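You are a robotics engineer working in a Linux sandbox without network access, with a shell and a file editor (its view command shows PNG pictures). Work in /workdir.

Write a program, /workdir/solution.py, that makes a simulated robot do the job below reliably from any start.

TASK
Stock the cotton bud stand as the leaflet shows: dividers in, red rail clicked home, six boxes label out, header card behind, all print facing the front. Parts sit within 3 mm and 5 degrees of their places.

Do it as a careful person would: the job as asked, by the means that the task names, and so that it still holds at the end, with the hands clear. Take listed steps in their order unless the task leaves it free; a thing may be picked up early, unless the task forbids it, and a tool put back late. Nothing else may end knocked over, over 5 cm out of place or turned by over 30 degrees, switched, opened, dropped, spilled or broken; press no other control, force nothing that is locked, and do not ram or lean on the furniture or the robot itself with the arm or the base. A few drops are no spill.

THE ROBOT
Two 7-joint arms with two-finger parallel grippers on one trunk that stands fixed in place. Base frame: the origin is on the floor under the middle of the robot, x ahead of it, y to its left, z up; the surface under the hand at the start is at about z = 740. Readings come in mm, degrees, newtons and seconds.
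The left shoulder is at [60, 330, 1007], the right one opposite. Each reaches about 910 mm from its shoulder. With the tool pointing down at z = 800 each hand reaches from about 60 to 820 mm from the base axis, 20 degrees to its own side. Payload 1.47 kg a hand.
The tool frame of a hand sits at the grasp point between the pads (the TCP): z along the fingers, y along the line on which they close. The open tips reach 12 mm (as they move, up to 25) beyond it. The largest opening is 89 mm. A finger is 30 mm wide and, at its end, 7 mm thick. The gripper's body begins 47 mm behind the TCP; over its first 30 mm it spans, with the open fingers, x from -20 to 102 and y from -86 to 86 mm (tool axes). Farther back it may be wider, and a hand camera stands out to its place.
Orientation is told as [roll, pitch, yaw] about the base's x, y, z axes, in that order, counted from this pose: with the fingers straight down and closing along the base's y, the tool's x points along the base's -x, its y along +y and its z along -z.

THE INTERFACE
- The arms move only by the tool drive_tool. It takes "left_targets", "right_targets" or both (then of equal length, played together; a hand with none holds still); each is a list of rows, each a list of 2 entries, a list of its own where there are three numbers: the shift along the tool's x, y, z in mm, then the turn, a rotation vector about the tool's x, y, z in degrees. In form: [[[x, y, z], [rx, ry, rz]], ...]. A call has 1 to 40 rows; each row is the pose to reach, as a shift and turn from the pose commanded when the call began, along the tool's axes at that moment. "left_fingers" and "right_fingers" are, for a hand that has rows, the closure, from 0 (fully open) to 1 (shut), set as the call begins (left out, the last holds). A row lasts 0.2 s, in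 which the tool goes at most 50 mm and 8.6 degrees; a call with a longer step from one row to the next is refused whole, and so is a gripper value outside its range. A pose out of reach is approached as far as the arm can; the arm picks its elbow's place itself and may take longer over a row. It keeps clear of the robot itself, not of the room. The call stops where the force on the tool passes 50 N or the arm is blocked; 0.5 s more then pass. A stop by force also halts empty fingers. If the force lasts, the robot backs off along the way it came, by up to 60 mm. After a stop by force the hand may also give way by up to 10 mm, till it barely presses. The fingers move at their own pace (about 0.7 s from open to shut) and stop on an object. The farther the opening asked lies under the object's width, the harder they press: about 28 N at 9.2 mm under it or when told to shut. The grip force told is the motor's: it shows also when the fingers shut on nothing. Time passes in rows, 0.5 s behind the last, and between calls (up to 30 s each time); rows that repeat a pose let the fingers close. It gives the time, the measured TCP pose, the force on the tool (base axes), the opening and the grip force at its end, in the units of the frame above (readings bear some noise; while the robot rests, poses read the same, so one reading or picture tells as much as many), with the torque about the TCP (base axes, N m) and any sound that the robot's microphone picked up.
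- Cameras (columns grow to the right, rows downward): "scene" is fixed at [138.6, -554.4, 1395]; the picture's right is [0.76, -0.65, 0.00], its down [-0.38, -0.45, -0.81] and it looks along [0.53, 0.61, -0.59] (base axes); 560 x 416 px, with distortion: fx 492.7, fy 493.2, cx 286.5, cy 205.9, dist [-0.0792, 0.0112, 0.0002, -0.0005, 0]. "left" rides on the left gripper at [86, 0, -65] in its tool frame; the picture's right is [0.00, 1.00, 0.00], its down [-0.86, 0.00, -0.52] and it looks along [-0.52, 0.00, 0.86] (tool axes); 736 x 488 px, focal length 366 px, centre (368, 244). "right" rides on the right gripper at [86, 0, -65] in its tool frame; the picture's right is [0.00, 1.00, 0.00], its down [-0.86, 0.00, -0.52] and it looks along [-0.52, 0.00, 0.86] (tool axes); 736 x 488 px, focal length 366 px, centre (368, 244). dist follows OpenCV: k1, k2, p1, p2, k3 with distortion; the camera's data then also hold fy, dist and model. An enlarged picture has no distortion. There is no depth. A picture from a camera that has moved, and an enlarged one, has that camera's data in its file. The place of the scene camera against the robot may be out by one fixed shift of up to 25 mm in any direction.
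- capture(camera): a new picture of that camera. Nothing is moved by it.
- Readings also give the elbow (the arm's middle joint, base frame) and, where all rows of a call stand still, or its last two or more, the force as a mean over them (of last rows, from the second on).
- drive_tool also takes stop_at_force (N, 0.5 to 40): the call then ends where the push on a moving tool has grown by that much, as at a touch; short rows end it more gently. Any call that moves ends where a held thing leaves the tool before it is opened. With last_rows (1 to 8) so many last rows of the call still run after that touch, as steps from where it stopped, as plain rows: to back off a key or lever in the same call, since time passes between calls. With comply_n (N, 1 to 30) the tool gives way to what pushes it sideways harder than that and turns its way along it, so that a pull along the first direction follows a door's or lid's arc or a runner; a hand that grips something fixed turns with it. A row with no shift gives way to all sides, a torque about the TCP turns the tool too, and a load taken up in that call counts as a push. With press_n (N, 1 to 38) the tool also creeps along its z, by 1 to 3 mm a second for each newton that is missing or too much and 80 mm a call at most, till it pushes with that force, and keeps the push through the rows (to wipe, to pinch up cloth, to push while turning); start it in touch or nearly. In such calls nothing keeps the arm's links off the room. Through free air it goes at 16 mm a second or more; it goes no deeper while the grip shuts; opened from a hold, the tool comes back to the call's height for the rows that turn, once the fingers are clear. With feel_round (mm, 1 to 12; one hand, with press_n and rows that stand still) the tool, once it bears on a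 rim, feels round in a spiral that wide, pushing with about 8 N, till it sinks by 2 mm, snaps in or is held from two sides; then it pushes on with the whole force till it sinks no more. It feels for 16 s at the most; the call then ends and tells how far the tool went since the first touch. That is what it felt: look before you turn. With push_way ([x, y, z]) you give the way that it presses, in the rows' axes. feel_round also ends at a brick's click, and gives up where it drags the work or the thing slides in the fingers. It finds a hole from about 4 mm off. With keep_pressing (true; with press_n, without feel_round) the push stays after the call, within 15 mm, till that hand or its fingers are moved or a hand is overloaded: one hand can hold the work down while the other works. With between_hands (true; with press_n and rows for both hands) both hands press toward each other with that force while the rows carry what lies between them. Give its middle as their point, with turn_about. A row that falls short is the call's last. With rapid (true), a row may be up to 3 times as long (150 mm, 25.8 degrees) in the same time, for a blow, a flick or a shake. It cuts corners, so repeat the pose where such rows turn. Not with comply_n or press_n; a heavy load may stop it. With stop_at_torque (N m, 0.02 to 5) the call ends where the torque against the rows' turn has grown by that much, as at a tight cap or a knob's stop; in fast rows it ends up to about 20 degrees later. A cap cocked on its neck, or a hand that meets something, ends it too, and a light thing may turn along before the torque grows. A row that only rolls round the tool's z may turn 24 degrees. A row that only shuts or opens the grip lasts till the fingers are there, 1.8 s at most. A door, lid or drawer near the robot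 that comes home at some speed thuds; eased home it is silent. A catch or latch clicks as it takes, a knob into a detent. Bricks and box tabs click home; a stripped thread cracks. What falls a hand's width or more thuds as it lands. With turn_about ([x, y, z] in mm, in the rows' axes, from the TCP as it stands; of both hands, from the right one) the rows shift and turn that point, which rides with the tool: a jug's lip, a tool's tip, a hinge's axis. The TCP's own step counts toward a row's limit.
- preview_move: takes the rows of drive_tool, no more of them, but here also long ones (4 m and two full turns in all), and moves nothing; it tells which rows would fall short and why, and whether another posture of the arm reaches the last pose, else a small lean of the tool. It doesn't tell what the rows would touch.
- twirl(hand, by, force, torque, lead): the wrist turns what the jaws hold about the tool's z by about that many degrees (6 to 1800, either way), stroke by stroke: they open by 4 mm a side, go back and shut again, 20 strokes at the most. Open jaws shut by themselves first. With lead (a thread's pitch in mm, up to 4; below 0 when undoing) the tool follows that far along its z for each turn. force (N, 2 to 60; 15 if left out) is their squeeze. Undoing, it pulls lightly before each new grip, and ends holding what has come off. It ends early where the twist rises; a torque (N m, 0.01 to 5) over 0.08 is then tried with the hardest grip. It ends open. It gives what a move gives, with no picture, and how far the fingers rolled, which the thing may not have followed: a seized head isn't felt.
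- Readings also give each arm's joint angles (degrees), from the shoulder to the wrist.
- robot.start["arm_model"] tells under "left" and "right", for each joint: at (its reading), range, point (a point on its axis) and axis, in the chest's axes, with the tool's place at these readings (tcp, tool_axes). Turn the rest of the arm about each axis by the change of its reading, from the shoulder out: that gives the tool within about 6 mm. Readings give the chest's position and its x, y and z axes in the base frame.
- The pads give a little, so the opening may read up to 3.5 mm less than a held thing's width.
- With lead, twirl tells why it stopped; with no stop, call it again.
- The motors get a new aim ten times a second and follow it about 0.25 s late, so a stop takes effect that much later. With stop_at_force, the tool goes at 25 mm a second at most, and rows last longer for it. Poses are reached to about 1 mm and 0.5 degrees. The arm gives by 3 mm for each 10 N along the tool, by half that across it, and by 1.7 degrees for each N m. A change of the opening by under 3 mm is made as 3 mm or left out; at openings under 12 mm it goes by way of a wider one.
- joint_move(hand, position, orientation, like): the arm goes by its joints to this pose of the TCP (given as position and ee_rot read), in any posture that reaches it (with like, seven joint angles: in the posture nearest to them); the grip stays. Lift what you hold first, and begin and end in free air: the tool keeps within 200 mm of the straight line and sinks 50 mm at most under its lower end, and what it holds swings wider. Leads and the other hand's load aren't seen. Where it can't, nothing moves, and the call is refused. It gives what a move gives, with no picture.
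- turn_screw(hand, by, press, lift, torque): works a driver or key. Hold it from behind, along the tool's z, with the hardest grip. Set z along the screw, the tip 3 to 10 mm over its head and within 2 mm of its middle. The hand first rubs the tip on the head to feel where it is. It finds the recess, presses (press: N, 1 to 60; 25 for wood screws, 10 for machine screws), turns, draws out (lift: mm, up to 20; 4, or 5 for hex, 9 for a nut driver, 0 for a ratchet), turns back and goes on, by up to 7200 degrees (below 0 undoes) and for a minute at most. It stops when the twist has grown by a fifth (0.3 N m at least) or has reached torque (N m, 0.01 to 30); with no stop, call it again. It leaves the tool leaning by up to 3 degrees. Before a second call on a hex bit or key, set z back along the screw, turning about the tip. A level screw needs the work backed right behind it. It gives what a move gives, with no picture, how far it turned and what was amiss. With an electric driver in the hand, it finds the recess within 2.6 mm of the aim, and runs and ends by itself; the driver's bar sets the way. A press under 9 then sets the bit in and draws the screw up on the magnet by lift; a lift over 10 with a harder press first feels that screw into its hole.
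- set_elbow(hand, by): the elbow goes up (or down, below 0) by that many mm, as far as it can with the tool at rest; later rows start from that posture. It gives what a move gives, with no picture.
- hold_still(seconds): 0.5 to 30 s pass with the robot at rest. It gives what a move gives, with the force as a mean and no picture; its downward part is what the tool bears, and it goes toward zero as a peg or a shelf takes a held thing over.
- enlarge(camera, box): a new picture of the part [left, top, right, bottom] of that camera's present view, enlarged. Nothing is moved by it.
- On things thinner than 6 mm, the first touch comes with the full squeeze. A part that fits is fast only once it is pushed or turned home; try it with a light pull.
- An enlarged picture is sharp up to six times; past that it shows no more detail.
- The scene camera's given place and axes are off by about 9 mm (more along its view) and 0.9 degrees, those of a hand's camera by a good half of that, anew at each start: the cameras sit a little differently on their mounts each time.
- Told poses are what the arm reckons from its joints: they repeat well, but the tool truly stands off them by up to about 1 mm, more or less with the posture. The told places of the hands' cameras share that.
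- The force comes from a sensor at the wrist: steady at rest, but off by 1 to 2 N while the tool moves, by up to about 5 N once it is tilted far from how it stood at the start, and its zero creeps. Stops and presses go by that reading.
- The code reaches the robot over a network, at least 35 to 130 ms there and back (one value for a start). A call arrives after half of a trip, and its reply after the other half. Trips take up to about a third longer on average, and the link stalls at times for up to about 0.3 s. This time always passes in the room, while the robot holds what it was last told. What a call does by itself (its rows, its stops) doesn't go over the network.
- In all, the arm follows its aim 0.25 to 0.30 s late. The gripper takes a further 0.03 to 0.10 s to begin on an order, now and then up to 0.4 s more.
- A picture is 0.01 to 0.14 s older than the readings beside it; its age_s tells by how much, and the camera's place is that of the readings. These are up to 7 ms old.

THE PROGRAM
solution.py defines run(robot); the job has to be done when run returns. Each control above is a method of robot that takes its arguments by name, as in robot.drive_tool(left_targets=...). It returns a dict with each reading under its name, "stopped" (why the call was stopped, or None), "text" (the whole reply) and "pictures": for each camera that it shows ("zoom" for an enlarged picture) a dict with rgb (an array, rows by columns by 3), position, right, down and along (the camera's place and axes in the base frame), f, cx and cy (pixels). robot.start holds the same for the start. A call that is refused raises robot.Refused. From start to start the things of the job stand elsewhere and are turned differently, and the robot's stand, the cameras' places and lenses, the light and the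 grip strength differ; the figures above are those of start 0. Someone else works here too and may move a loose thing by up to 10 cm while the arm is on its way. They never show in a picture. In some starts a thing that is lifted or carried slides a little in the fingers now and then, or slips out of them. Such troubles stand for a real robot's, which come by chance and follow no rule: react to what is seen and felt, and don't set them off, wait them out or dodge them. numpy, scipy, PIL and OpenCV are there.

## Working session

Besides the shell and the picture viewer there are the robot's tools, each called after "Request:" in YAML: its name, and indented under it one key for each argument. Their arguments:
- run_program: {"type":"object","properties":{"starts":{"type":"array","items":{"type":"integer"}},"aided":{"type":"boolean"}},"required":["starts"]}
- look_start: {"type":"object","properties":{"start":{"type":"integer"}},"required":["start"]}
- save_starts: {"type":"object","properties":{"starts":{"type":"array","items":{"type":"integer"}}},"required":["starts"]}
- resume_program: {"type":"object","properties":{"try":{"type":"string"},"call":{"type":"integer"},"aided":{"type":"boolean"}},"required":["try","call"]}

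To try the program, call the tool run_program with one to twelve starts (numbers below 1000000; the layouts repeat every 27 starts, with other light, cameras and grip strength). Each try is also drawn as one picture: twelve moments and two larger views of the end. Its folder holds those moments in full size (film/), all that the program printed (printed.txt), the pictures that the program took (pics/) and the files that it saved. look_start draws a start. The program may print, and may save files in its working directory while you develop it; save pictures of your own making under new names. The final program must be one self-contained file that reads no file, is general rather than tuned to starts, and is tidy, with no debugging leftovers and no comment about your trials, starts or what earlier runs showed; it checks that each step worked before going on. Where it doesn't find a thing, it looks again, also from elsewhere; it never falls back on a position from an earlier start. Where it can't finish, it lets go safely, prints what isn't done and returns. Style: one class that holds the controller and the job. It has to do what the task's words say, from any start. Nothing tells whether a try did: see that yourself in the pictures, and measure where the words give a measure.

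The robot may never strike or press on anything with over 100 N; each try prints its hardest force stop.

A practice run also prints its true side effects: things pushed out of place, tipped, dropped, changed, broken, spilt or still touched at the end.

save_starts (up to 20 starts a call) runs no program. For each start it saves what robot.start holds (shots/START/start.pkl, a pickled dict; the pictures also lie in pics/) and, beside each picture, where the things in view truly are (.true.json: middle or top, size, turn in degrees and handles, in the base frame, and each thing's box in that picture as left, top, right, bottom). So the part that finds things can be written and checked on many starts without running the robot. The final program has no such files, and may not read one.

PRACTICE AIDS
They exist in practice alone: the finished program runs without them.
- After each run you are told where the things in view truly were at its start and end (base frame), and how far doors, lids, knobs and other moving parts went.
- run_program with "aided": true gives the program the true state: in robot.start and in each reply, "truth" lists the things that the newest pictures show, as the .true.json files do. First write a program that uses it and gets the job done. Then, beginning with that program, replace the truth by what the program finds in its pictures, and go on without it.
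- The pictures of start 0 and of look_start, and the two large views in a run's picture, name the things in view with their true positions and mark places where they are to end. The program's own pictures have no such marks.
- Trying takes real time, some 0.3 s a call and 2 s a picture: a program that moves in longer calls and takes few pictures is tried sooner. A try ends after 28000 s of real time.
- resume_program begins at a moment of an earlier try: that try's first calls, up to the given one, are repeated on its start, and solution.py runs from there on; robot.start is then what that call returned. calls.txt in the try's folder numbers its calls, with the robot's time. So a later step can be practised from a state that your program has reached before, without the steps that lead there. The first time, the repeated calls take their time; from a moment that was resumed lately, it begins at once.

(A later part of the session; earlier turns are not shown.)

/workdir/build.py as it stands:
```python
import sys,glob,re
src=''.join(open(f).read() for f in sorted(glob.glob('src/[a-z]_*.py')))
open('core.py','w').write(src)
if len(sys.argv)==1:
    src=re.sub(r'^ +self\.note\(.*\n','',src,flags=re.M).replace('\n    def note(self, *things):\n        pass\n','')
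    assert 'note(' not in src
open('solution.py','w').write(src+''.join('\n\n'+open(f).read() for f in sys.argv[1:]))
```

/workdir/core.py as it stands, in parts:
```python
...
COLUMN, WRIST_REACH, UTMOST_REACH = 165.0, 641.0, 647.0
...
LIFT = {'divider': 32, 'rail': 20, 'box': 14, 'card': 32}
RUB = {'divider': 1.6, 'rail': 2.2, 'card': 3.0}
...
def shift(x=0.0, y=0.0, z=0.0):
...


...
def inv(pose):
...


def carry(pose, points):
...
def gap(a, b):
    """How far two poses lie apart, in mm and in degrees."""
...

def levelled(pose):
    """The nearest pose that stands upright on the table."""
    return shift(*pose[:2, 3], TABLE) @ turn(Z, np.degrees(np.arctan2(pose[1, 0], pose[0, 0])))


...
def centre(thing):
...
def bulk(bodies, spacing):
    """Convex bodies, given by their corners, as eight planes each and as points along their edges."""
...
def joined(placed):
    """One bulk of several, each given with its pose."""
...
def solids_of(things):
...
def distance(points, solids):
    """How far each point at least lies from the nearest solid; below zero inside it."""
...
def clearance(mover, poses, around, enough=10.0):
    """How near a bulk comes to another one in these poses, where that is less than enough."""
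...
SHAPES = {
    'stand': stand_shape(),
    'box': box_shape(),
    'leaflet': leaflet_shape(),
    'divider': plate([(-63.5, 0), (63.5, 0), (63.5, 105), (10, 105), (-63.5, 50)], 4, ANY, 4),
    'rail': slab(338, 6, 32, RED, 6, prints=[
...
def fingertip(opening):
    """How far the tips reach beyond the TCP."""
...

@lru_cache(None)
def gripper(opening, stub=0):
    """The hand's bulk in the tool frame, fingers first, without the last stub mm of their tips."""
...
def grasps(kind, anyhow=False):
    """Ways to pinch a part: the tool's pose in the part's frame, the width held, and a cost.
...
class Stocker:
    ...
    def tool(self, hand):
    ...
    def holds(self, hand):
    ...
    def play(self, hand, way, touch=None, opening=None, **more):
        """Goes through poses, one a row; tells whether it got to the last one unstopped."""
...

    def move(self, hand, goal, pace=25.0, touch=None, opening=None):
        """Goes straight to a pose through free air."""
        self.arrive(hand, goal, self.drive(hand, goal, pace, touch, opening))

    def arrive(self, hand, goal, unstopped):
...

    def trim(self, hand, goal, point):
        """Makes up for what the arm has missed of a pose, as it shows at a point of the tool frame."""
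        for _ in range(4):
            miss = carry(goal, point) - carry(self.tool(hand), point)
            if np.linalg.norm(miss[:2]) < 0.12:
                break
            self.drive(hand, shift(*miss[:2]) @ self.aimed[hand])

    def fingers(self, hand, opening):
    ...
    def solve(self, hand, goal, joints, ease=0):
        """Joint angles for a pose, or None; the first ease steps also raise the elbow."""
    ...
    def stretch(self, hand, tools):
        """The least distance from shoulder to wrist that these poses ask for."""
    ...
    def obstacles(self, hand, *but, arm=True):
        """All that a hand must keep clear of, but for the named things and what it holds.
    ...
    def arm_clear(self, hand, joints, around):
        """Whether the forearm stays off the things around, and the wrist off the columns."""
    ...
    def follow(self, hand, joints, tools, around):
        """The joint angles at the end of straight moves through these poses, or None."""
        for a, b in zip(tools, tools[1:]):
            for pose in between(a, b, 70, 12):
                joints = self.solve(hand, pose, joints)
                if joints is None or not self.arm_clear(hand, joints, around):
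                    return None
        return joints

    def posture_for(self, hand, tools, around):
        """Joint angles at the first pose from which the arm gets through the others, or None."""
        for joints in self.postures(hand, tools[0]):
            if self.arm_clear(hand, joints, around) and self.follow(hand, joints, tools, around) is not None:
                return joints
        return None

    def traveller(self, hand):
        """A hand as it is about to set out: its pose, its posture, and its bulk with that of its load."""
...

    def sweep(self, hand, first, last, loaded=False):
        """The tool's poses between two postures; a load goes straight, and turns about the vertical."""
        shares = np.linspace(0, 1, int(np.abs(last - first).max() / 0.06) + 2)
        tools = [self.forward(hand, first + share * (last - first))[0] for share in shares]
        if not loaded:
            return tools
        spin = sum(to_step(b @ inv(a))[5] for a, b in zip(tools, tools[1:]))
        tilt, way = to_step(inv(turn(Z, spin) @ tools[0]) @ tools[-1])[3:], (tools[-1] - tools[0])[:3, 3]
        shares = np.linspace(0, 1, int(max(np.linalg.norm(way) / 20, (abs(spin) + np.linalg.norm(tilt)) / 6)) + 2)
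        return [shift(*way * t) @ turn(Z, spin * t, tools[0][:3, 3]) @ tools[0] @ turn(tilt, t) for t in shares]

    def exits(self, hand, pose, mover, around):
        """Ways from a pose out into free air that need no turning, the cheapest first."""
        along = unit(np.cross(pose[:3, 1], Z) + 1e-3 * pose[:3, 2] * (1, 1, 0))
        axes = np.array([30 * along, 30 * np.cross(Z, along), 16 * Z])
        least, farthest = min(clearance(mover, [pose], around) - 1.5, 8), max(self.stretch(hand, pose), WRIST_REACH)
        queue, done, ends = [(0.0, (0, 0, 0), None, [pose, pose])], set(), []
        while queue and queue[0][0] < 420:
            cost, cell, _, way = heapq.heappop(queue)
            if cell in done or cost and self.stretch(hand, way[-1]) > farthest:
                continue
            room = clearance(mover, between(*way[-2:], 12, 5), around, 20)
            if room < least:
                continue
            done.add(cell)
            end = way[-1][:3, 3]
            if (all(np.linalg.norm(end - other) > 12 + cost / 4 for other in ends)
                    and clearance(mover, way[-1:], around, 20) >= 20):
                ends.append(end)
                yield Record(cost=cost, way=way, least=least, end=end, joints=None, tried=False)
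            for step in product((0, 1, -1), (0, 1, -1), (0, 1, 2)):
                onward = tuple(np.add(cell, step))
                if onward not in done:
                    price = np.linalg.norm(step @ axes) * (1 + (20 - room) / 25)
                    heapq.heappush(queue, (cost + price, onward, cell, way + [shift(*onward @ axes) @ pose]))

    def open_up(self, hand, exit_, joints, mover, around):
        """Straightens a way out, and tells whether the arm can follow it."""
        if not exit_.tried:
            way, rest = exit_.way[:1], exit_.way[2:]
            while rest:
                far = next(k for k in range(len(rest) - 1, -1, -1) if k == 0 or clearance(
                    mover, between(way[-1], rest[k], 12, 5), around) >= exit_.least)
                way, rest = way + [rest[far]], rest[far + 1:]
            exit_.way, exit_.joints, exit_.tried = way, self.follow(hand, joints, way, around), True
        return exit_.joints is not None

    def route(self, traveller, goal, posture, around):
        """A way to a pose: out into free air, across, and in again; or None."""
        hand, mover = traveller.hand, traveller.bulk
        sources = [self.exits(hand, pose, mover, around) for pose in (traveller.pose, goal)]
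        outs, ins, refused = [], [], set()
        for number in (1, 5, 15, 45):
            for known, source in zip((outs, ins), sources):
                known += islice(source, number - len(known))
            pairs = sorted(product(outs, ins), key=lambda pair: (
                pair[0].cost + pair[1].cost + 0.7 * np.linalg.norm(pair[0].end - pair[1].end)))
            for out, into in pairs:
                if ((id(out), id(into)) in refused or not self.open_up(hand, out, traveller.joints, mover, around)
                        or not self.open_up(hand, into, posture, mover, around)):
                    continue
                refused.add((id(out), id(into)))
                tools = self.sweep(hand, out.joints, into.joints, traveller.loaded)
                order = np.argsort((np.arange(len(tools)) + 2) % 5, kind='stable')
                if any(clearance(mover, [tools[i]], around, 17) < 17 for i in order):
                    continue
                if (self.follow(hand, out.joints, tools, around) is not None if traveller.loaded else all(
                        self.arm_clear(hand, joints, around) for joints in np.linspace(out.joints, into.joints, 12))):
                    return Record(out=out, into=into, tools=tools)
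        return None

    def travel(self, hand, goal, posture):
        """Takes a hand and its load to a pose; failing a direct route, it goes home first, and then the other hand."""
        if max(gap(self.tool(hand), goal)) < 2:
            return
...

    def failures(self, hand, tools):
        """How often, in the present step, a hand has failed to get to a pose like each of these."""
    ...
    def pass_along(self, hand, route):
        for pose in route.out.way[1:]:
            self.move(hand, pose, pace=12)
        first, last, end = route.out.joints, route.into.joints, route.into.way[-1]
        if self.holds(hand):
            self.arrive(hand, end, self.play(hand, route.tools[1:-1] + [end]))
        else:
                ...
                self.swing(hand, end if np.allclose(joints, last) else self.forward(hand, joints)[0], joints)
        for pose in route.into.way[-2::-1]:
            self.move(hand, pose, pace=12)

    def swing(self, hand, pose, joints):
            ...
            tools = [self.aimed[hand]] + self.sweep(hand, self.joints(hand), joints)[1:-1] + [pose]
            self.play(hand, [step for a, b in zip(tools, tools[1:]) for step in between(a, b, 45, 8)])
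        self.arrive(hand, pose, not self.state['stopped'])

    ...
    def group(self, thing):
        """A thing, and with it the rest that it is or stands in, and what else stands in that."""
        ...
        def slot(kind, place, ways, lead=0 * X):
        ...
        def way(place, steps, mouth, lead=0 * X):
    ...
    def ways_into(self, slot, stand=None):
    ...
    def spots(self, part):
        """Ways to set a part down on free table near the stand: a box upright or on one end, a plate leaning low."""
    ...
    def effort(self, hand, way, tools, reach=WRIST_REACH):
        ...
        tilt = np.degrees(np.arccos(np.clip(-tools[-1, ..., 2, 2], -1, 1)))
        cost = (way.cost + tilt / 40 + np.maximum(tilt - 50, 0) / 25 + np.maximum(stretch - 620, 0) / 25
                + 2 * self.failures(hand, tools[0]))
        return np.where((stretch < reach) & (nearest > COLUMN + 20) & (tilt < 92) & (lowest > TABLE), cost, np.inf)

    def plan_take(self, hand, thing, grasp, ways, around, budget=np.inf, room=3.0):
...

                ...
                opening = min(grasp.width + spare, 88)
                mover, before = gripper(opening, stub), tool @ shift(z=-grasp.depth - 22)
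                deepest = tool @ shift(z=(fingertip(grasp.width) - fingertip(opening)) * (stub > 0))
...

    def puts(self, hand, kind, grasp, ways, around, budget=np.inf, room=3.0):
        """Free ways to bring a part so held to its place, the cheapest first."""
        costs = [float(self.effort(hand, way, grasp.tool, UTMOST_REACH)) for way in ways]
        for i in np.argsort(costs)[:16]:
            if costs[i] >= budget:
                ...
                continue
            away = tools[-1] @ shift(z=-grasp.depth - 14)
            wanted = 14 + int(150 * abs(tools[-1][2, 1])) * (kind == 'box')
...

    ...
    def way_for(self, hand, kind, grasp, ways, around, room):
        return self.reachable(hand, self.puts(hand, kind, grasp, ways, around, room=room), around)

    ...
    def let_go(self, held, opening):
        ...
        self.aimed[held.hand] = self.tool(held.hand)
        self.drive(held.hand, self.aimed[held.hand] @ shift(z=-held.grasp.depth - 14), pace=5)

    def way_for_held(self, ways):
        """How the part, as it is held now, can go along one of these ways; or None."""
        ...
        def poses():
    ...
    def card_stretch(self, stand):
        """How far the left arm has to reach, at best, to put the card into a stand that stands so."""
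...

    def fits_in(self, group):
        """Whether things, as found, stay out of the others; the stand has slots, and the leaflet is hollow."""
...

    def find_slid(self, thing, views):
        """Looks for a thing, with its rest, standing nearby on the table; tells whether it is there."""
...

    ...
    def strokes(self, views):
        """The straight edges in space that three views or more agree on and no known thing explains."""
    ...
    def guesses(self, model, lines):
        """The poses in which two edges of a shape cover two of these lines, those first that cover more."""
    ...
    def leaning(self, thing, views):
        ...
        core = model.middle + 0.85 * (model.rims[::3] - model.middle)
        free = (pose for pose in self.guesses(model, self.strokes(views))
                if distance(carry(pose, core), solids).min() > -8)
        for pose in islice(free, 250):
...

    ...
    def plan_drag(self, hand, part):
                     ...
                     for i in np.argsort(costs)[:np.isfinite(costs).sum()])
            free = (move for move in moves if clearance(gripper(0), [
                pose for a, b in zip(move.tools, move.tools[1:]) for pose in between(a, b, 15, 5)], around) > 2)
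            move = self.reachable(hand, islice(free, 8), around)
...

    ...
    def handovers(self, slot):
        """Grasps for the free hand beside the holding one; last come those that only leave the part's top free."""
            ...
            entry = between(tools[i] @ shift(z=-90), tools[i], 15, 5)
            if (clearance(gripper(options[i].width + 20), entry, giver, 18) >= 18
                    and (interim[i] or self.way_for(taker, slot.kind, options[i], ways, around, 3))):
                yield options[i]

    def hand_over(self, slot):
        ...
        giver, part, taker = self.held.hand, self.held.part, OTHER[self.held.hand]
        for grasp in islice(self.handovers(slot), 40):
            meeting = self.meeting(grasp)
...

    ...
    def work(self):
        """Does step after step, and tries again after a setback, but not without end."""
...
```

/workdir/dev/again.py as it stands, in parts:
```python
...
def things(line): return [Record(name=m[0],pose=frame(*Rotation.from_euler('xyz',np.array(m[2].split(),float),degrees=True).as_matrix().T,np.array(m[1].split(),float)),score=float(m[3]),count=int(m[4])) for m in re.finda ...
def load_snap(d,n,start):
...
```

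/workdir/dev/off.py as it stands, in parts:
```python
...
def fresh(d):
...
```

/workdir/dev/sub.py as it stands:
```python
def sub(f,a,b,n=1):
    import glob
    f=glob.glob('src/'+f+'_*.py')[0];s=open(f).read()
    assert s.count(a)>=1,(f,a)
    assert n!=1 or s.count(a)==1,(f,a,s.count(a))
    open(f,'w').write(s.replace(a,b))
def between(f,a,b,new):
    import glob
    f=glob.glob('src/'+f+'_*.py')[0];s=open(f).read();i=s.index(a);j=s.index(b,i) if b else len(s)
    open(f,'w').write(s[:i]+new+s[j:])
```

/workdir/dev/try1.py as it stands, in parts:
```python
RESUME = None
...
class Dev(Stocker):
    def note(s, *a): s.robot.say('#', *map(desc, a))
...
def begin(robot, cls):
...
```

```bash
cd /workdir && cat dev/chaos.py
```

```text
PLANS = {0: [3, 7], 1: [5, 8], 2: [4, 6], 3: [6, 8]}
class Chaos(Dev):
    """practice only: lets parts fall on their way"""
    def pass_along(s, hand, route):
        i = sum(slot.sits is not None for slot in s.slots)
        if not (s.holds(hand) and route and i in s.todo): return super().pass_along(hand, route)
        s.todo.remove(i)
        way = [p for a, b in zip(route.out.way, route.out.way[1:]) for p in between(a, b, 15, 6)] + route.tools[1:]
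        back = route.into.way[::-1]; way += [p for a, b in zip(back, back[1:]) for p in between(a, b, 15, 6)]
        k = s.rng.integers(1, len(way) + 1); held = s.held
        s.play(hand, way[:k]); s.held = None
        s.play(hand, (way[k:] + way[-1:] * 3)[:3], opening=held.grasp.width + 8)
        s.note('DROP', held.part, k, len(way)); s.held = held; s.fingers(hand, 0)
def run(robot):
    s = begin(robot, Chaos)
    if not RESUME:
        s.rng = np.random.default_rng(int(abs(s.robot.start['pictures']['scene']['f']) * 1000))
        s.todo = list(PLANS[CHOICE if CHOICE is not None else int(s.rng.integers(4))]); print('drops', s.todo)
    try: s.work()
    finally: print('cpu', round(time.process_time()), 'calls', s.robot.n)
CHOICE = None
```

```bash
cd /workdir && export OMP_NUM_THREADS=1 OPENBLAS_NUM_THREADS=1; cat dev/off.py | head -60; grep -E "^(283|284|285) " runs/044_start94/log.txt | cut -c1-160
```

```text
import sys,time,pickle;sys.path.insert(0,'.')
from core import *
np.set_printoptions(precision=2,suppress=True,linewidth=200)
def calls(d):
    f=open(d+'/calls.pkl','rb');out=[]
    while True:
        try: out.append(pickle.load(f))
        except EOFError: return out
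def alltruth(C):
    T={}
    for c in [C[0]]+[c[2] for c in C[1:]]:
        for t in (c.get('truth') if isinstance(c,dict) else None) or []: T[t['name'],tuple(t['centre'])]=t
    return list(T.values())
def load(d):
    C=calls(d);s=Stocker(Record(start=C[0],Refused=ValueError));V,s.white,_=pickle.load(open(d+'/views.pkl','rb'))
    V=[Record(**dict(v,image=(v['image']/s.white[v['hand']]).astype('f4'))) for v in V]
    return s,V,alltruth(C)
def desc(t):
    p=t.pose;e=Rotation.from_matrix(p[:3,:3]).as_euler('xyz',degrees=True)
    return f'{t.name} {p[:3,3].round(1)} {e.round(1)} s={t.score:.2f} n={t.count}'
def draw(s,view,things,scale=1):
    im=np.clip(view.image*s.white[view.hand],0,255).astype('u1')[:,:,::-1].copy();im=cv2.resize(im,None,fx=scale,fy=scale,interpolation=cv2.INTER_CUBIC)
    sol=np.vstack([solids_of(things),view.hands])
    for t in things:
        seen=s.sight(t,view,sol);k=s.framed(view,seen.pixels)
        if not k.any(): continue
        seen=Record(**{a:b[k] for a,b in vars(seen).items()});o,w=s.match(view,seen,2)
        for p,g in zip(seen.pixels,(np.abs(o)<1)&(w>.02)): cv2.circle(im,tuple(((p+.5)*scale-.5).round().astype(int).tolist()),1 if scale>1 else 0,(0,255,0) if g else (0,0,255),-1)
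    return im
def restore(d,snapfile,base=None):
    """a Stocker as in a snapshot, and the calls by their number"""
    C=calls('runs/'+d);D=pickle.load(open('runs/'+snapfile,'rb'));s=Stocker(Record(start=D.pop('start0'),Refused=ValueError));vars(s).update(D)
    first=int(open(f'runs/{d}/log.txt').readline().split()[0])
    L=[l for l in open(f'runs/{d}/log.txt') if l[0].isdigit() and l.split()[1]!='#']
    return s,{int(l.split()[0]):c for l,c in zip(L,C[1:])}
def view_at(s,K,n):
    name,kw,r=K[n];m=n
    while K[m][0] in('capture','enlarge'): m-=1
    s.state=K[m][2];start=s.robot.start
    s.robot=Record(start=start,capture=lambda **k:r,enlarge=lambda **k:r,Refused=ValueError)
    return s.picture(kw['camera'],None if name=='capture' else np.eye(3))
def fresh(d):
    C=calls('runs/'+d);s=Stocker(Record(start=C[0],Refused=ValueError))
    L=[l for l in open(f'runs/{d}/log.txt') if l[0].isdigit() and l.split()[1]!='#']
    return s,{int(l.split()[0]):c for l,c in zip(L,C[1:])}
def shots(K,a=0,b=9999): return [n for n in K if a<=n<=b and K[n][0] in('capture','enlarge')]
import glob
def drops(): return sorted(glob.glob('runs/*/drop*.pkl'),key=lambda f:(f.split('/')[1],int(f.split('drop')[1][:-4])))
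def drop(f):
    D=pickle.load(open(f.replace('drop','snap'),'rb'));s=Stocker(Record(start=D.pop('start0'),Refused=ValueError));vars(s).update(D)
    V,name,T=pickle.load(open(f,'rb'))
    for v in V: v.image=v.image.astype('f4')
    for t in s.things.values(): t.model=SHAPES[t.kind];t.sought=0;t.missed=()
    for sl in s.slots:
        if sl.part: sl.part.model=SHAPES[sl.part.kind]
    s.restock()
    return s,V,s.things[name],T
def rgb(s,v): return np.clip(v.image*s.white[v.hand],0,255).astype('u1')[:,:,::-1].copy()
283   drive_tool left t 506.3 [705.3, 281.2, 807.7] [-0.9, 0.1, 48.8] q [2, 44, 3, 80, -2, 55, -126] F [0.3, 0.3, -0.8] w 76.0 17.0  
284   drive_tool left t 524.9 [685.3, 258.5, 855.4] [-0.8, 0.1, 48.8] q [3, 37, 4, 84, -2, 58, -124] F [0.0, 0.4, -0.8] w 76.0 17.1  
285   drive_tool left t 528.9 [566.7, 123.4, 951.9] [-0.9, 0.1, 48.8] q [16, 15, 7, 101, -2, 64, -108] F [0.1, 0.2, -0.6] w 76.0 16.3  
```

```bash
cd /workdir && export OMP_NUM_THREADS=1 OPENBLAS_NUM_THREADS=1; cat > t5.py <<'E'
from dev.again import *
d='044_start94';s0,K=fresh(d);s=load_snap(d,289,s0.robot.start)
s.state=K[283][2];s.failed=[]
p=s.held.part;p.pose=s.tool('left')@inv(s.held.grasp.tool)
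print(s.failed)
tgt=K[287][2]
put=s.way_for_held(s.spots(p))
print(put.cost,put.tools[0][:3,3],put.tools[0][:3,2],np.degrees(put.posture).round())
r=s.route(s.traveller('left'),put.tools[0],put.posture,s.obstacles('left'))
print(np.degrees(r.out.joints).round(),np.degrees(r.into.joints).round())
j=r.out.joints
for t in r.tools[::3]+r.tools[-1:]:
    j=s.solve('left',t,j);print(t[:3,3].round(),t[:3,2].round(2),np.degrees(j).round())
print(len(s.spots(p)), {tuple(w.poses[1][:2,3].round(-2)) for w in s.spots(p)})
E
python t5.py
```

```text
[]
8.85 [356.69  17.9  833.33] [ 0.84  0.53 -0.  ] [ 80.  41.  -0. 118. -69.  98. 160.]
[  15.   15.    8.  101.   -2.   63. -108.] [ 80.  31.  -0. 122. -70. 100. 154.]
[567. 123. 952.] [ 0.01 -0.01 -1.  ] [  15.   15.    8.  101.   -2.   63. -108.]
[548. 114. 947.] [ 0.05 -0.16 -0.99] [  13.    9.    8.  111.    8.   54. -101.]
[529. 104. 942.] [ 0.14 -0.28 -0.95] [ 13.   2.   9. 123.  18.  42. -95.]
[510.  94. 937.] [ 0.26 -0.37 -0.89] [ 15.  -3.  10. 134.  30.  28. -91.]
[490.  85. 932.] [ 0.41 -0.42 -0.81] [ 20.  -7.  12. 144.  49.  12. -92.]
[471.  75. 927.] [ 0.57 -0.4  -0.71] [  38.   -4.    4.  137.  120.   -5. -145.]
[452.  66. 922.] [ 0.72 -0.34 -0.6 ] [ -35.  -20.   75.  139.  167.    4. -168.]
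[433.  56. 917.] [ 0.85 -0.22 -0.48] [ -38.  -49.   89.  141.  168.    5. -131.]
[414.  47. 912.] [ 0.93 -0.06 -0.36] [ -38.  -68.   99.  135.  168.   -7. -102.]
[395.  37. 907.] [ 0.96  0.13 -0.23] [-41. -78. 106. 124. 168. -25. -84.]
[376.  27. 902.] [ 0.93  0.34 -0.11] [-49. -84. 110. 109. 168. -44. -73.]
[357.  18. 897.] [0.84 0.53 0.  ] [-59. -89. 112.  92. 168. -65. -65.]
[357.  18. 897.] [0.84 0.53 0.  ] [-59. -89. 112.  92. 168. -65. -65.]
144 {(np.float64(300.0), np.float64(100.0)), (np.float64(300.0), np.float64(0.0)), (np.float64(300.0), np.float64(-100.0)), (np.float64(400.0), np.float64(100.0)), (np.float64(400.0), np.float64(0.0)), (np.float64(400.0), np.float64(-100.0)), (np.float64(400.0), np.float64(300.0)), (np.float64(300.0), np.float64(300.0)), (np.float64(400.0), np.float64(200.0)), (np.float64(300.0), np.float64(200.0))}
```

```bash
cd /workdir && export OMP_NUM_THREADS=1 OPENBLAS_NUM_THREADS=1; ls runs/044_start96/snap* | tr '\n' ' '; cat > t5.py <<'E'
from dev.again import *
d='044_start96';s0,K=fresh(d);s=load_snap(d,409,s0.robot.start)
s.state=K[409][2]
g=s.held.grasp;slot=s.slots[-1];w=s.ways_into(slot)[0]
tools=[p@g.tool for p in w.poses];around=s.obstacles('left',arm=False)
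print(s.stretch('left',tools).round(1),[round(float(clearance(gripper(4),[t],around)),1) for t in tools])
print('card_stretch',s.card_stretch(s.things['stand'].pose))
print(s.posture_for('left',tools,around))
s=load_snap(d,439,s0.robot.start);s.state=K[439][2]
G=[g for g in grasps('card',True) if np.abs(g.tool[:3,3]-[-91.29,0,119.79]).max()<.1]
print([(g.depth,clearance(gripper(24),[g.tool],SHAPES['card'])) for g in G])
d='044_start75';s0,K=fresh(d);s=load_snap(d,456,s0.robot.start);s.state=K[454][2]
print(clearance(gripper(18),[s.tool('left')],s.obstacles('left')))
E
python t5.py; cat dev/planall.py
```

```text
runs/044_start96/snap0.pkl runs/044_start96/snap137.pkl runs/044_start96/snap174.pkl runs/044_start96/snap243.pkl runs/044_start96/snap270.pkl runs/044_start96/snap299.pkl runs/044_start96/snap329.pkl runs/044_start96/snap358.pkl runs/044_start96/snap391.pkl runs/044_start96/snap409.pkl runs/044_start96/snap439.pkl runs/044_start96/snap445.pkl runs/044_start96/snap458.pkl runs/044_start96/snap47.pkl runs/044_start96/snap473.pkl runs/044_start96/snap479.pkl runs/044_start96/snap492.pkl runs/044_start96/snap82.pkl [604.1 645.9 644.3 642.3 647.4 639.1] [10.0, 10.0, 10.0, 10.0, 10.0, 10.0]
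card_stretch 628.5141487586898
[ 0.3   0.61  0.    1.12  0.63  1.   -1.41]
[(42, np.float32(-2.84513)), (42, np.float32(-2.84513))]
-0.23431396
from dev.world import *
from dev.mock import mock
for n in map(int,sys.argv[1:]):
    s=world(n);t0=time.time();out=mock(s)
    try:
        for slot in s.slots: s.fill(slot)
    except RuntimeError as e: out.append(f'FAIL {e}')
    print(n,round(time.time()-t0),' '.join(o.split()[-1] if o.startswith('take') else '' if o.startswith('IN') else f'[{o[:22]}]' for o in out),flush=True)
```

```bash
cd /workdir && export OMP_NUM_THREADS=1 OPENBLAS_NUM_THREADS=1; cp -r src old/src_044; cat > t6.py <<'E'
from dev.sub import *
# helper: dense poses
sub('a','''def levelled(pose):''','''def through(poses, mm, degrees):
    """Poses on straight ways from each of these to the next."""
    return [pose for a, b in zip(poses, poses[1:]) for pose in between(a, b, mm, degrees)]


def levelled(pose):''')
sub('a','''@lru_cache(None)
def grasps(''','''def withdrawn(kind, grasp, spare):
    """The step back along the fingers that takes all of their width off a part, with so many mm to spare."""
    own = carry(inv(grasp.tool), SHAPES[kind].rims)
    overlap = fingertip(grasp.width) - own[np.abs(own[:, 0]) < 19, 2].min(initial=np.inf)
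    return shift(z=-max(overlap, grasp.depth) - spare)


@lru_cache(None)
def grasps(''')
between('b','''    def move(self, hand, goal''','''    def trim(''','''    def glide(self, hand, way, touch=None, opening=None):
        """Goes through poses in free air; where it does not get through, it goes back the way it came."""
        start = self.aimed[hand]
        if not (self.play(hand, way, touch, opening) and self.is_at(hand, way[-1])):
            done = np.argmin([sum(gap(self.tool(hand), pose)) for pose in way])
            self.play(hand, through([self.aimed[hand]] + way[:done][::-1] + [start], 25, 7), touch=15)
            raise RuntimeError(f'the {hand} hand did not get through')

    def move(self, hand, goal, pace=25.0, touch=None, opening=None):
        """Goes straight to a pose through free air."""
        self.glide(hand, between(self.aimed[hand], goal, pace, min(pace / 2, 7.0)), touch, opening)

    def is_at(self, hand, goal):
        mm, degrees = gap(self.tool(hand), goal)
        return mm < 5 and degrees < 2.5

''')
between('b','''        for a, b in zip(tools, tools[1:]):
            for pose in between(a, b, 70, 12):''','''    def posture_for(''','''        for pose in through(tools, 70, 12):
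            before, joints = joints, self.solve(hand, pose, joints)
            if joints is None or np.abs(joints - before).max() > 0.9 or not self.arm_clear(hand, joints, around):
                return None
        return joints

''')
sub('b','''    def sweep(self, hand, first, last, loaded=False):
        """The tool's poses between two postures; a load goes straight, and turns about the vertical."""''','''    def sweep(self, hand, first, last, straight=False):
        """The tool's poses between two postures: by the joints, or straight and turning about the vertical."""''')
sub('b','''        if not loaded:
            return tools''','''        if not straight:
            return tools''')
sub('b','''    def exits(self, hand''','''    def traverse(self, traveller, first, last, around):
        """The tool's poses on a free way between two postures, or None; a load goes straight if it can."""
        hand = traveller.hand
        for straight in (True, False) if traveller.loaded else (False,):
            tools = self.sweep(hand, first, last, straight)
            order = np.argsort((np.arange(len(tools)) + 2) % 5, kind='stable')
            if any(clearance(traveller.bulk, [tools[i]], around, 17) < 17 for i in order):
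                continue
            if traveller.loaded:
                end = self.follow(hand, first, tools, around)
                if end is not None and np.abs(end - last).max() < 1.5:
                    return tools
            elif all(self.arm_clear(hand, joints, around) for joints in np.linspace(first, last, 12)):
                return tools
        return None

    def exits(self, hand''')
sub('b','''        least, farthest = min(clearance(mover, [pose], around) - 1.5, 8), max(self.stretch(hand, pose), WRIST_REACH)
''','''        room, farthest = clearance(mover, [pose], around), max(self.stretch(hand, pose), WRIST_REACH)
        least = min(room - np.clip(room / 2, 0.6, 1.5), 8)
''')
sub('b','''between(*way[-2:], 12, 5), around, 20)''','''between(*way[-2:], 12 if least > 2 else 5, 5), around, 20)''')
sub('b','''mover, between(way[-1], rest[k], 12, 5), around) >= exit_.least)''','''mover, between(way[-1], rest[k], 12 if exit_.least > 2 else 5, 5), around) >= exit_.least)''')
between('b','''                tools = self.sweep(hand, out.joints, into.joints, traveller.loaded)''','''    def travel(''','''                tools = self.traverse(traveller, out.joints, into.joints, around)
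                if tools:
                    return Record(out=out, into=into, tools=tools)
        return None

''')
sub('b','''        for pose in route.out.way[1:]:
            self.move(hand, pose, pace=12)''','''        for pose in route.out.way[1:]:
            self.move(hand, pose, pace=12, touch=5)''')
sub('b','''        for pose in route.into.way[-2::-1]:
            self.move(hand, pose, pace=12)''','''        for pose in route.into.way[-2::-1]:
            self.move(hand, pose, pace=12, touch=5)''')
sub('b','''self.arrive(hand, end, self.play(hand, route.tools[1:-1] + [end]))''','''self.glide(hand, through([self.aimed[hand]] + route.tools[1:-1] + [end], 25, 7))''')
sub('b','''            self.play(hand, [step for a, b in zip(tools, tools[1:]) for step in between(a, b, 45, 8)])
        self.arrive(hand, pose, not self.state['stopped'])''','''            self.glide(hand, through(tools, 45, 8))
        if self.state['stopped'] or not self.is_at(hand, pose):
            raise RuntimeError(f'the {hand} hand did not get through')''')
sub('g','''            free = (move for move in moves if clearance(gripper(0), [
                pose for a, b in zip(move.tools, move.tools[1:]) for pose in between(a, b, 15, 5)], around) > 2)''','''            free = (move for move in moves if clearance(gripper(0), through(move.tools, 15, 5), around) > 2)''')
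# withdrawing
sub('e','''tool @ shift(z=-grasp.depth - 22)''','''tool @ withdrawn(thing.kind, grasp, 20)''')
sub('e','''away = tools[-1] @ shift(z=-grasp.depth - 14)''','''away = tools[-1] @ withdrawn(kind, grasp, 12)''')
sub('f','''self.aimed[held.hand] @ shift(z=-held.grasp.depth - 14), pace=5)''','''self.aimed[held.hand] @ withdrawn(held.part.kind, held.grasp, 12), pace=5)''')
# reach margin, more tries when held
sub('e','''+ np.maximum(stretch - 620, 0) / 25
                + 2 * self.failures(hand, tools[0]))''','''+ np.maximum(stretch - 620, 0) / 25
                + np.maximum(stretch - 633, 0) / 6 + 2 * self.failures(hand, tools[0]))''')
sub('e','''    def puts(self, hand, kind, grasp, ways, around, budget=np.inf, room=3.0):''','''    def puts(self, hand, kind, grasp, ways, around, budget=np.inf, room=3.0, tries=16):''')
sub('e','''np.argsort(costs)[:16]:''','''np.argsort(costs)[:tries]:''')
sub('e','''self.puts(hand, kind, grasp, ways, around, room=room), around)''','''self.puts(hand, kind, grasp, ways, around, room=room, tries=120), around)''')
# handovers
sub('g','''            if (clearance(gripper(options[i].width + 20), entry, giver, 18) >= 18
''','''            mover = gripper(options[i].width + 20)
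            if (clearance(mover, entry, giver, 18) >= 18 and clearance(mover, entry[-1:], held.part.model) >= 8
''')
sub('g','''islice(self.handovers(slot), 40):''','''islice(self.handovers(slot), 3 * max(self.setbacks - 1, 0), 60):''')
# slots
between('g','''    def fits_in(''','''    def find_slid(''','''    def solid_to(self, group):
        """The other things that a group cannot reach into: the leaflet is hollow, and rests and stand have slots."""
        names, thin = [thing.name for thing in group], group[0].kind in RUB
        return [other for other in self.things.values() if not other.lost and other.name not in names
                and other.kind not in ('leaflet', 'stand') and not (thin and other.kind.endswith('rest'))]

    def fits_in(self, group):
        """Whether things, as found, stay out of the others."""
        others = joined([(other.model, other.pose) for other in self.solid_to(group)]
                        + [(bulk(self.fences, 1e4), np.eye(4))])
        solids = np.vstack([others.solids, solids_of({'stand': self.things['stand']}.values())])
        return all(distance(centre(thing), solids) > 0 and clearance(thing.model, [thing.pose], others) > -4
                   for thing in group)

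''')
E
python t6.py && grep -n "def between" -A12 dev/sub.py
```

```text
7:def between(f,a,b,new):
8-    import glob
9-    f=glob.glob('src/'+f+'_*.py')[0];s=open(f).read();i=s.index(a);j=s.index(b,i) if b else len(s)
10-    open(f,'w').write(s[:i]+new+s[j:])
```

```bash
cd /workdir && export OMP_NUM_THREADS=1 OPENBLAS_NUM_THREADS=1; cat > t6.py <<'E'
from dev.sub import *
between('g','''    def solid_to(''','''    def find_slid(''','''    def massive(self, group, slots=True):
        """The other things that a group cannot reach into; the leaflet is hollow, and a plate goes into slots."""
        names, thin = [thing.name for thing in group] + ['leaflet'], slots and group[0].kind in RUB
        return [other for other in self.things.values()
                if not other.lost and other.name not in names and (other.kind in LIFT or not thin)]

    def fits_in(self, group):
        """Whether things, as found, stay out of the others."""
        solids = np.vstack([solids_of(self.massive(group, slots=False)), bulk(self.fences, 1e4).solids])
        return all(distance(centre(thing), solids) > 0 for thing in group) and all(
            clearance(thing.model, [inv(other.pose) @ thing.pose], other.model) > -4
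            for thing, other in product(group, self.massive(group)))

''')
sub('g','''        free = (pose for pose in self.guesses(model, self.strokes(views))
                if distance(carry(pose, core), solids).min() > -8)''','''        massive = solids_of(self.massive([thing]))
        free = (pose for pose in self.guesses(model, self.strokes(views))
                if distance(carry(pose, core), massive).min() > -8)''')
E
python t6.py && python build.py dev/rec.py dev/try1.py && python dev/lint.py | head -8; awk 'length>120' core.py; cat dev/mock.py; python -m dev.planall 0 1 2 3 4 5 6 7 8 9 10 11 12 13
```

```text
< truncated: earlier output is in /tmp/bash_jobs.1000/6952f2042528/stdout >
 for h in HANDS: put_hand(s,h,*s.home(h),88)
    def go(hand,goal,posture):
        around=s.obstacles(hand);r=s.route(s.traveller(hand),goal,posture,around)
        if r is None:
            r=s.route(s.traveller(hand),*s.home(hand),around)
            if r is None: raise RuntimeError('no route home')
            put_hand(s,hand,*s.home(hand),s.opening(hand));r=s.route(s.traveller(hand),goal,posture,around);out.append('(via home)')
            if r is None: raise RuntimeError('no route')
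        put_hand(s,hand,goal,posture,s.opening(hand))
    def lift(plan):
        h=plan.hand;(s.go_home if plan.part.astray else s.watch)(OTHER[h]);s.state[h+'_grip_width']=plan.take.opening;go(h,plan.take.tools[0],plan.take.posture)
        s.held=Record(hand=h,part=plan.part,grasp=plan.grasp,askew=False);plan.part.rest=None
        put_hand(s,h,plan.take.tools[-1],s.follow(h,plan.take.posture,plan.take.tools,s.obstacles(h,arm=False)),plan.grasp.width);out.append(f'take {h[0]} {plan.part.name} {g2s(plan.grasp)} c{plan.cost:.1f}')
    def set_down(put=None):
        h,part=s.held.hand,s.held.part;put=(put and s.way_for_held([put.way])) or s.way_for_held(s.spots(part))
        if put is None: raise RuntimeError('no spot')
        go(h,put.tools[0],put.posture);s.held=None;s.lay(part,put.way.poses[-1]);out.append(f'down {part.pose[:3,3].round()} up{part.pose[2,:3].round(1)}');put_hand(s,h,*s.home(h),88)
    def insert(slot):
        put=s.way_in(slot);h=s.held.hand;go(h,put.tools[0],put.posture);out.append('IN '+h[0]);slot.part=s.things.pop(s.held.part.name);slot.sits=slot.place;s.held=None;s.restock();put_hand(s,h,*s.home(h),88)
    def pinch(h,part,grasp,take):
        s.held=Record(hand=h,part=part,grasp=grasp,askew=False);put_hand(s,h,take.tools[1],s.solve(h,take.tools[1],s.joints(h)),grasp.width);out.append(f'over {h[0]} {g2s(grasp)}')
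    def let_go(held,o):
        p=s.tool(held.hand)@shift(z=-held.grasp.depth-14);put_hand(s,held.hand,p,s.solve(held.hand,p,s.joints(held.hand)),o)
    def fingers(h,o): s.state[h+'_grip_width']=o
    def slide_card(): s.things['card'].pose=s.things['card rest'].pose@shift(10,20,6.8)@turn(Y,-14.5)@shift(100);out.append('slide')
    def draw_stand():
        stand=s.things['stand'];first=stand.pose;around=joined([(t.model,t.pose) for t in s.things.values() if t is not stand])
        if s.card_stretch(stand.pose)>=WRIST_REACH-11:
            while s.card_stretch(stand.pose)>WRIST_REACH-16 and clearance(SHAPES['stand'],[stand.pose],around)>6 and gap(stand.pose,first)[0]<38: stand.pose=stand.pose@turn(Z,.5,208*X)
            out.append(f'DRAW {gap(stand.pose,first)[0]:.0f} {s.card_stretch(stand.pose):.0f}')
    no=lambda *a,**k:None
    vars(s).update(go_home=lambda h:put_hand(s,h,*s.home(h),s.opening(h)),travel=go,lift=lift,set_down=set_down,insert=insert,pinch=pinch,let_go=let_go,fingers=fingers,settle=no,regard=no,picture=no,move=no,slide_card=slide_card,draw_stand=draw_stand)
    return out
0 47 c1.2  [slide] c3.1  c2.0  c0.8  c0.8  c1.1  c4.0  c4.0  c4.9  c2.3 
1 28 c1.2  [slide] c3.0  c2.0  c1.4  c0.8  c1.8  c3.9  c4.0  c4.0  c3.3 
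2 30 c1.7  [slide] c3.2  c2.0  [DRAW 24 623] c1.0  c0.8  c1.7  c3.9  c4.0  c4.0  c3.7 
3 64 c1.2  [slide] c3.0  c2.0  c0.8  c0.8  c0.8  c4.0  c4.0  c4.8  c3.5 
4 45 c1.3  [slide] c3.1  c2.0  [DRAW 13 623] c1.6  c0.9  c1.1  c3.9  c4.3  c5.6  c4.0 
5 42 c1.6  [slide] c3.1  c2.0  c0.8  c1.0  c1.5  c4.2  c6.2  c3.7 [down [360. 140. 740.] ] c3.8  c3.5 
6 98 c1.3  [slide] c3.3  c2.0  [DRAW 7 623] c0.8  c0.9  c1.2  c3.8  c5.6  c5.5 [down [360. 100. 740.] ] c3.8  c3.2 
7 40 c1.4  [slide] c3.2  c2.0  c0.8  c0.8  c1.7  c4.0  c5.5  c4.0  c2.6 
8 36 c2.4  [slide] c3.0  c2.0  [DRAW 20 625] c1.7  c0.9  c3.0  c4.2  c6.0  c5.0  c4.1 
9 45 c1.2  [slide] c3.0  c2.0  [DRAW 5 623] c2.1  c1.2  c1.9  c3.9  c4.6  c4.2  c4.1 
10 33 c1.3  [slide] c3.0  c1.9  [DRAW 22 622] c1.0  c0.8  c0.8  c3.9  c3.9  c4.0  c3.7 
11 29 c1.7  [slide] c3.0  c2.0  [DRAW 13 625] c1.5  c0.9  c2.8  c4.0  c5.5  c4.5  c3.9 
Still running in the background as job /tmp/bash_jobs.1000/6952f2042528 (pid 13343).
```

```bash
cd /workdir && cat > dev/chaos.py <<'E'
class Chaos(Dev):
    """practice only: lets parts fall on their way"""
    def glide(s, hand, way, touch=None, opening=None):
        i = sum(slot.sits is not None for slot in s.slots)
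        if not (s.holds(hand) and i in s.todo): return super().glide(hand, way, touch, opening)
        steps = np.cumsum([gap(a, b)[0] for a, b in zip([s.aimed[hand]] + way, way)])
        if steps[-1] < s.todo[i]:
            s.todo[i] -= steps[-1]
            return super().glide(hand, way, touch, opening)
        k = int(np.argmax(steps >= s.todo.pop(i))) + 1; held = s.held
        s.play(hand, way[:k]); s.held = None
        s.play(hand, (way[k:] + way[-1:] * 3)[:3], opening=held.grasp.width + 8)
        s.note('DROP', held.part, k, len(way)); s.held = held; s.fingers(hand, 0)
def run(robot):
    s = begin(robot, Chaos)
    if not RESUME:
        rng = np.random.default_rng(int(abs(s.robot.start['pictures']['scene']['f']) * 1000) + SEED)
        s.todo = {int(rng.choice(some)): round(float(rng.uniform(*span))) for some, span in SETS}; print('drops', s.todo)
    try: s.work()
    finally: print('cpu', round(time.process_time()), 'calls', s.robot.n)
SEED = 0
SETS = [((0, 1, 2), (3, 70)), ((3, 4, 5, 6, 7, 8), (20, 400)), ((9,), (3, 45))]
E
python build.py dev/rec.py dev/try1.py dev/chaos.py; cat /tmp/bash_jobs.1000/6952f2042528/stdout | head -12 | cut -c1-150; tail -2 /tmp/bash_jobs.1000/6952f2042528/stdout
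```

```text
unused run
unused os
unused builtins
unused run
unused method __init__
undefined set()
fit long 56
places long 46
"""planning-only stand-in: hands jump, parts go where planned"""
from dev.off import *
def put_hand(s,hand,pose,joints,width):
    s.state=dict(s.state);s.state[hand+'_position']=pose[:3,3].tolist();s.state[hand+'_ee_rot']=Rotation.from_matrix(pose[:3,:3]@TOOL_DOWN).as_euler('
10 33 c1.3  [slide] c3.0  c1.9  [DRAW 22 622] c1.0  c0.8  c0.8  c3.9  c3.9  c4.0  c3.7 
11 29 c1.7  [slide] c3.0  c2.0  [DRAW 13 625] c1.5  c0.9  c2.8  c4.0  c5.5  c4.5  c3.9 
```

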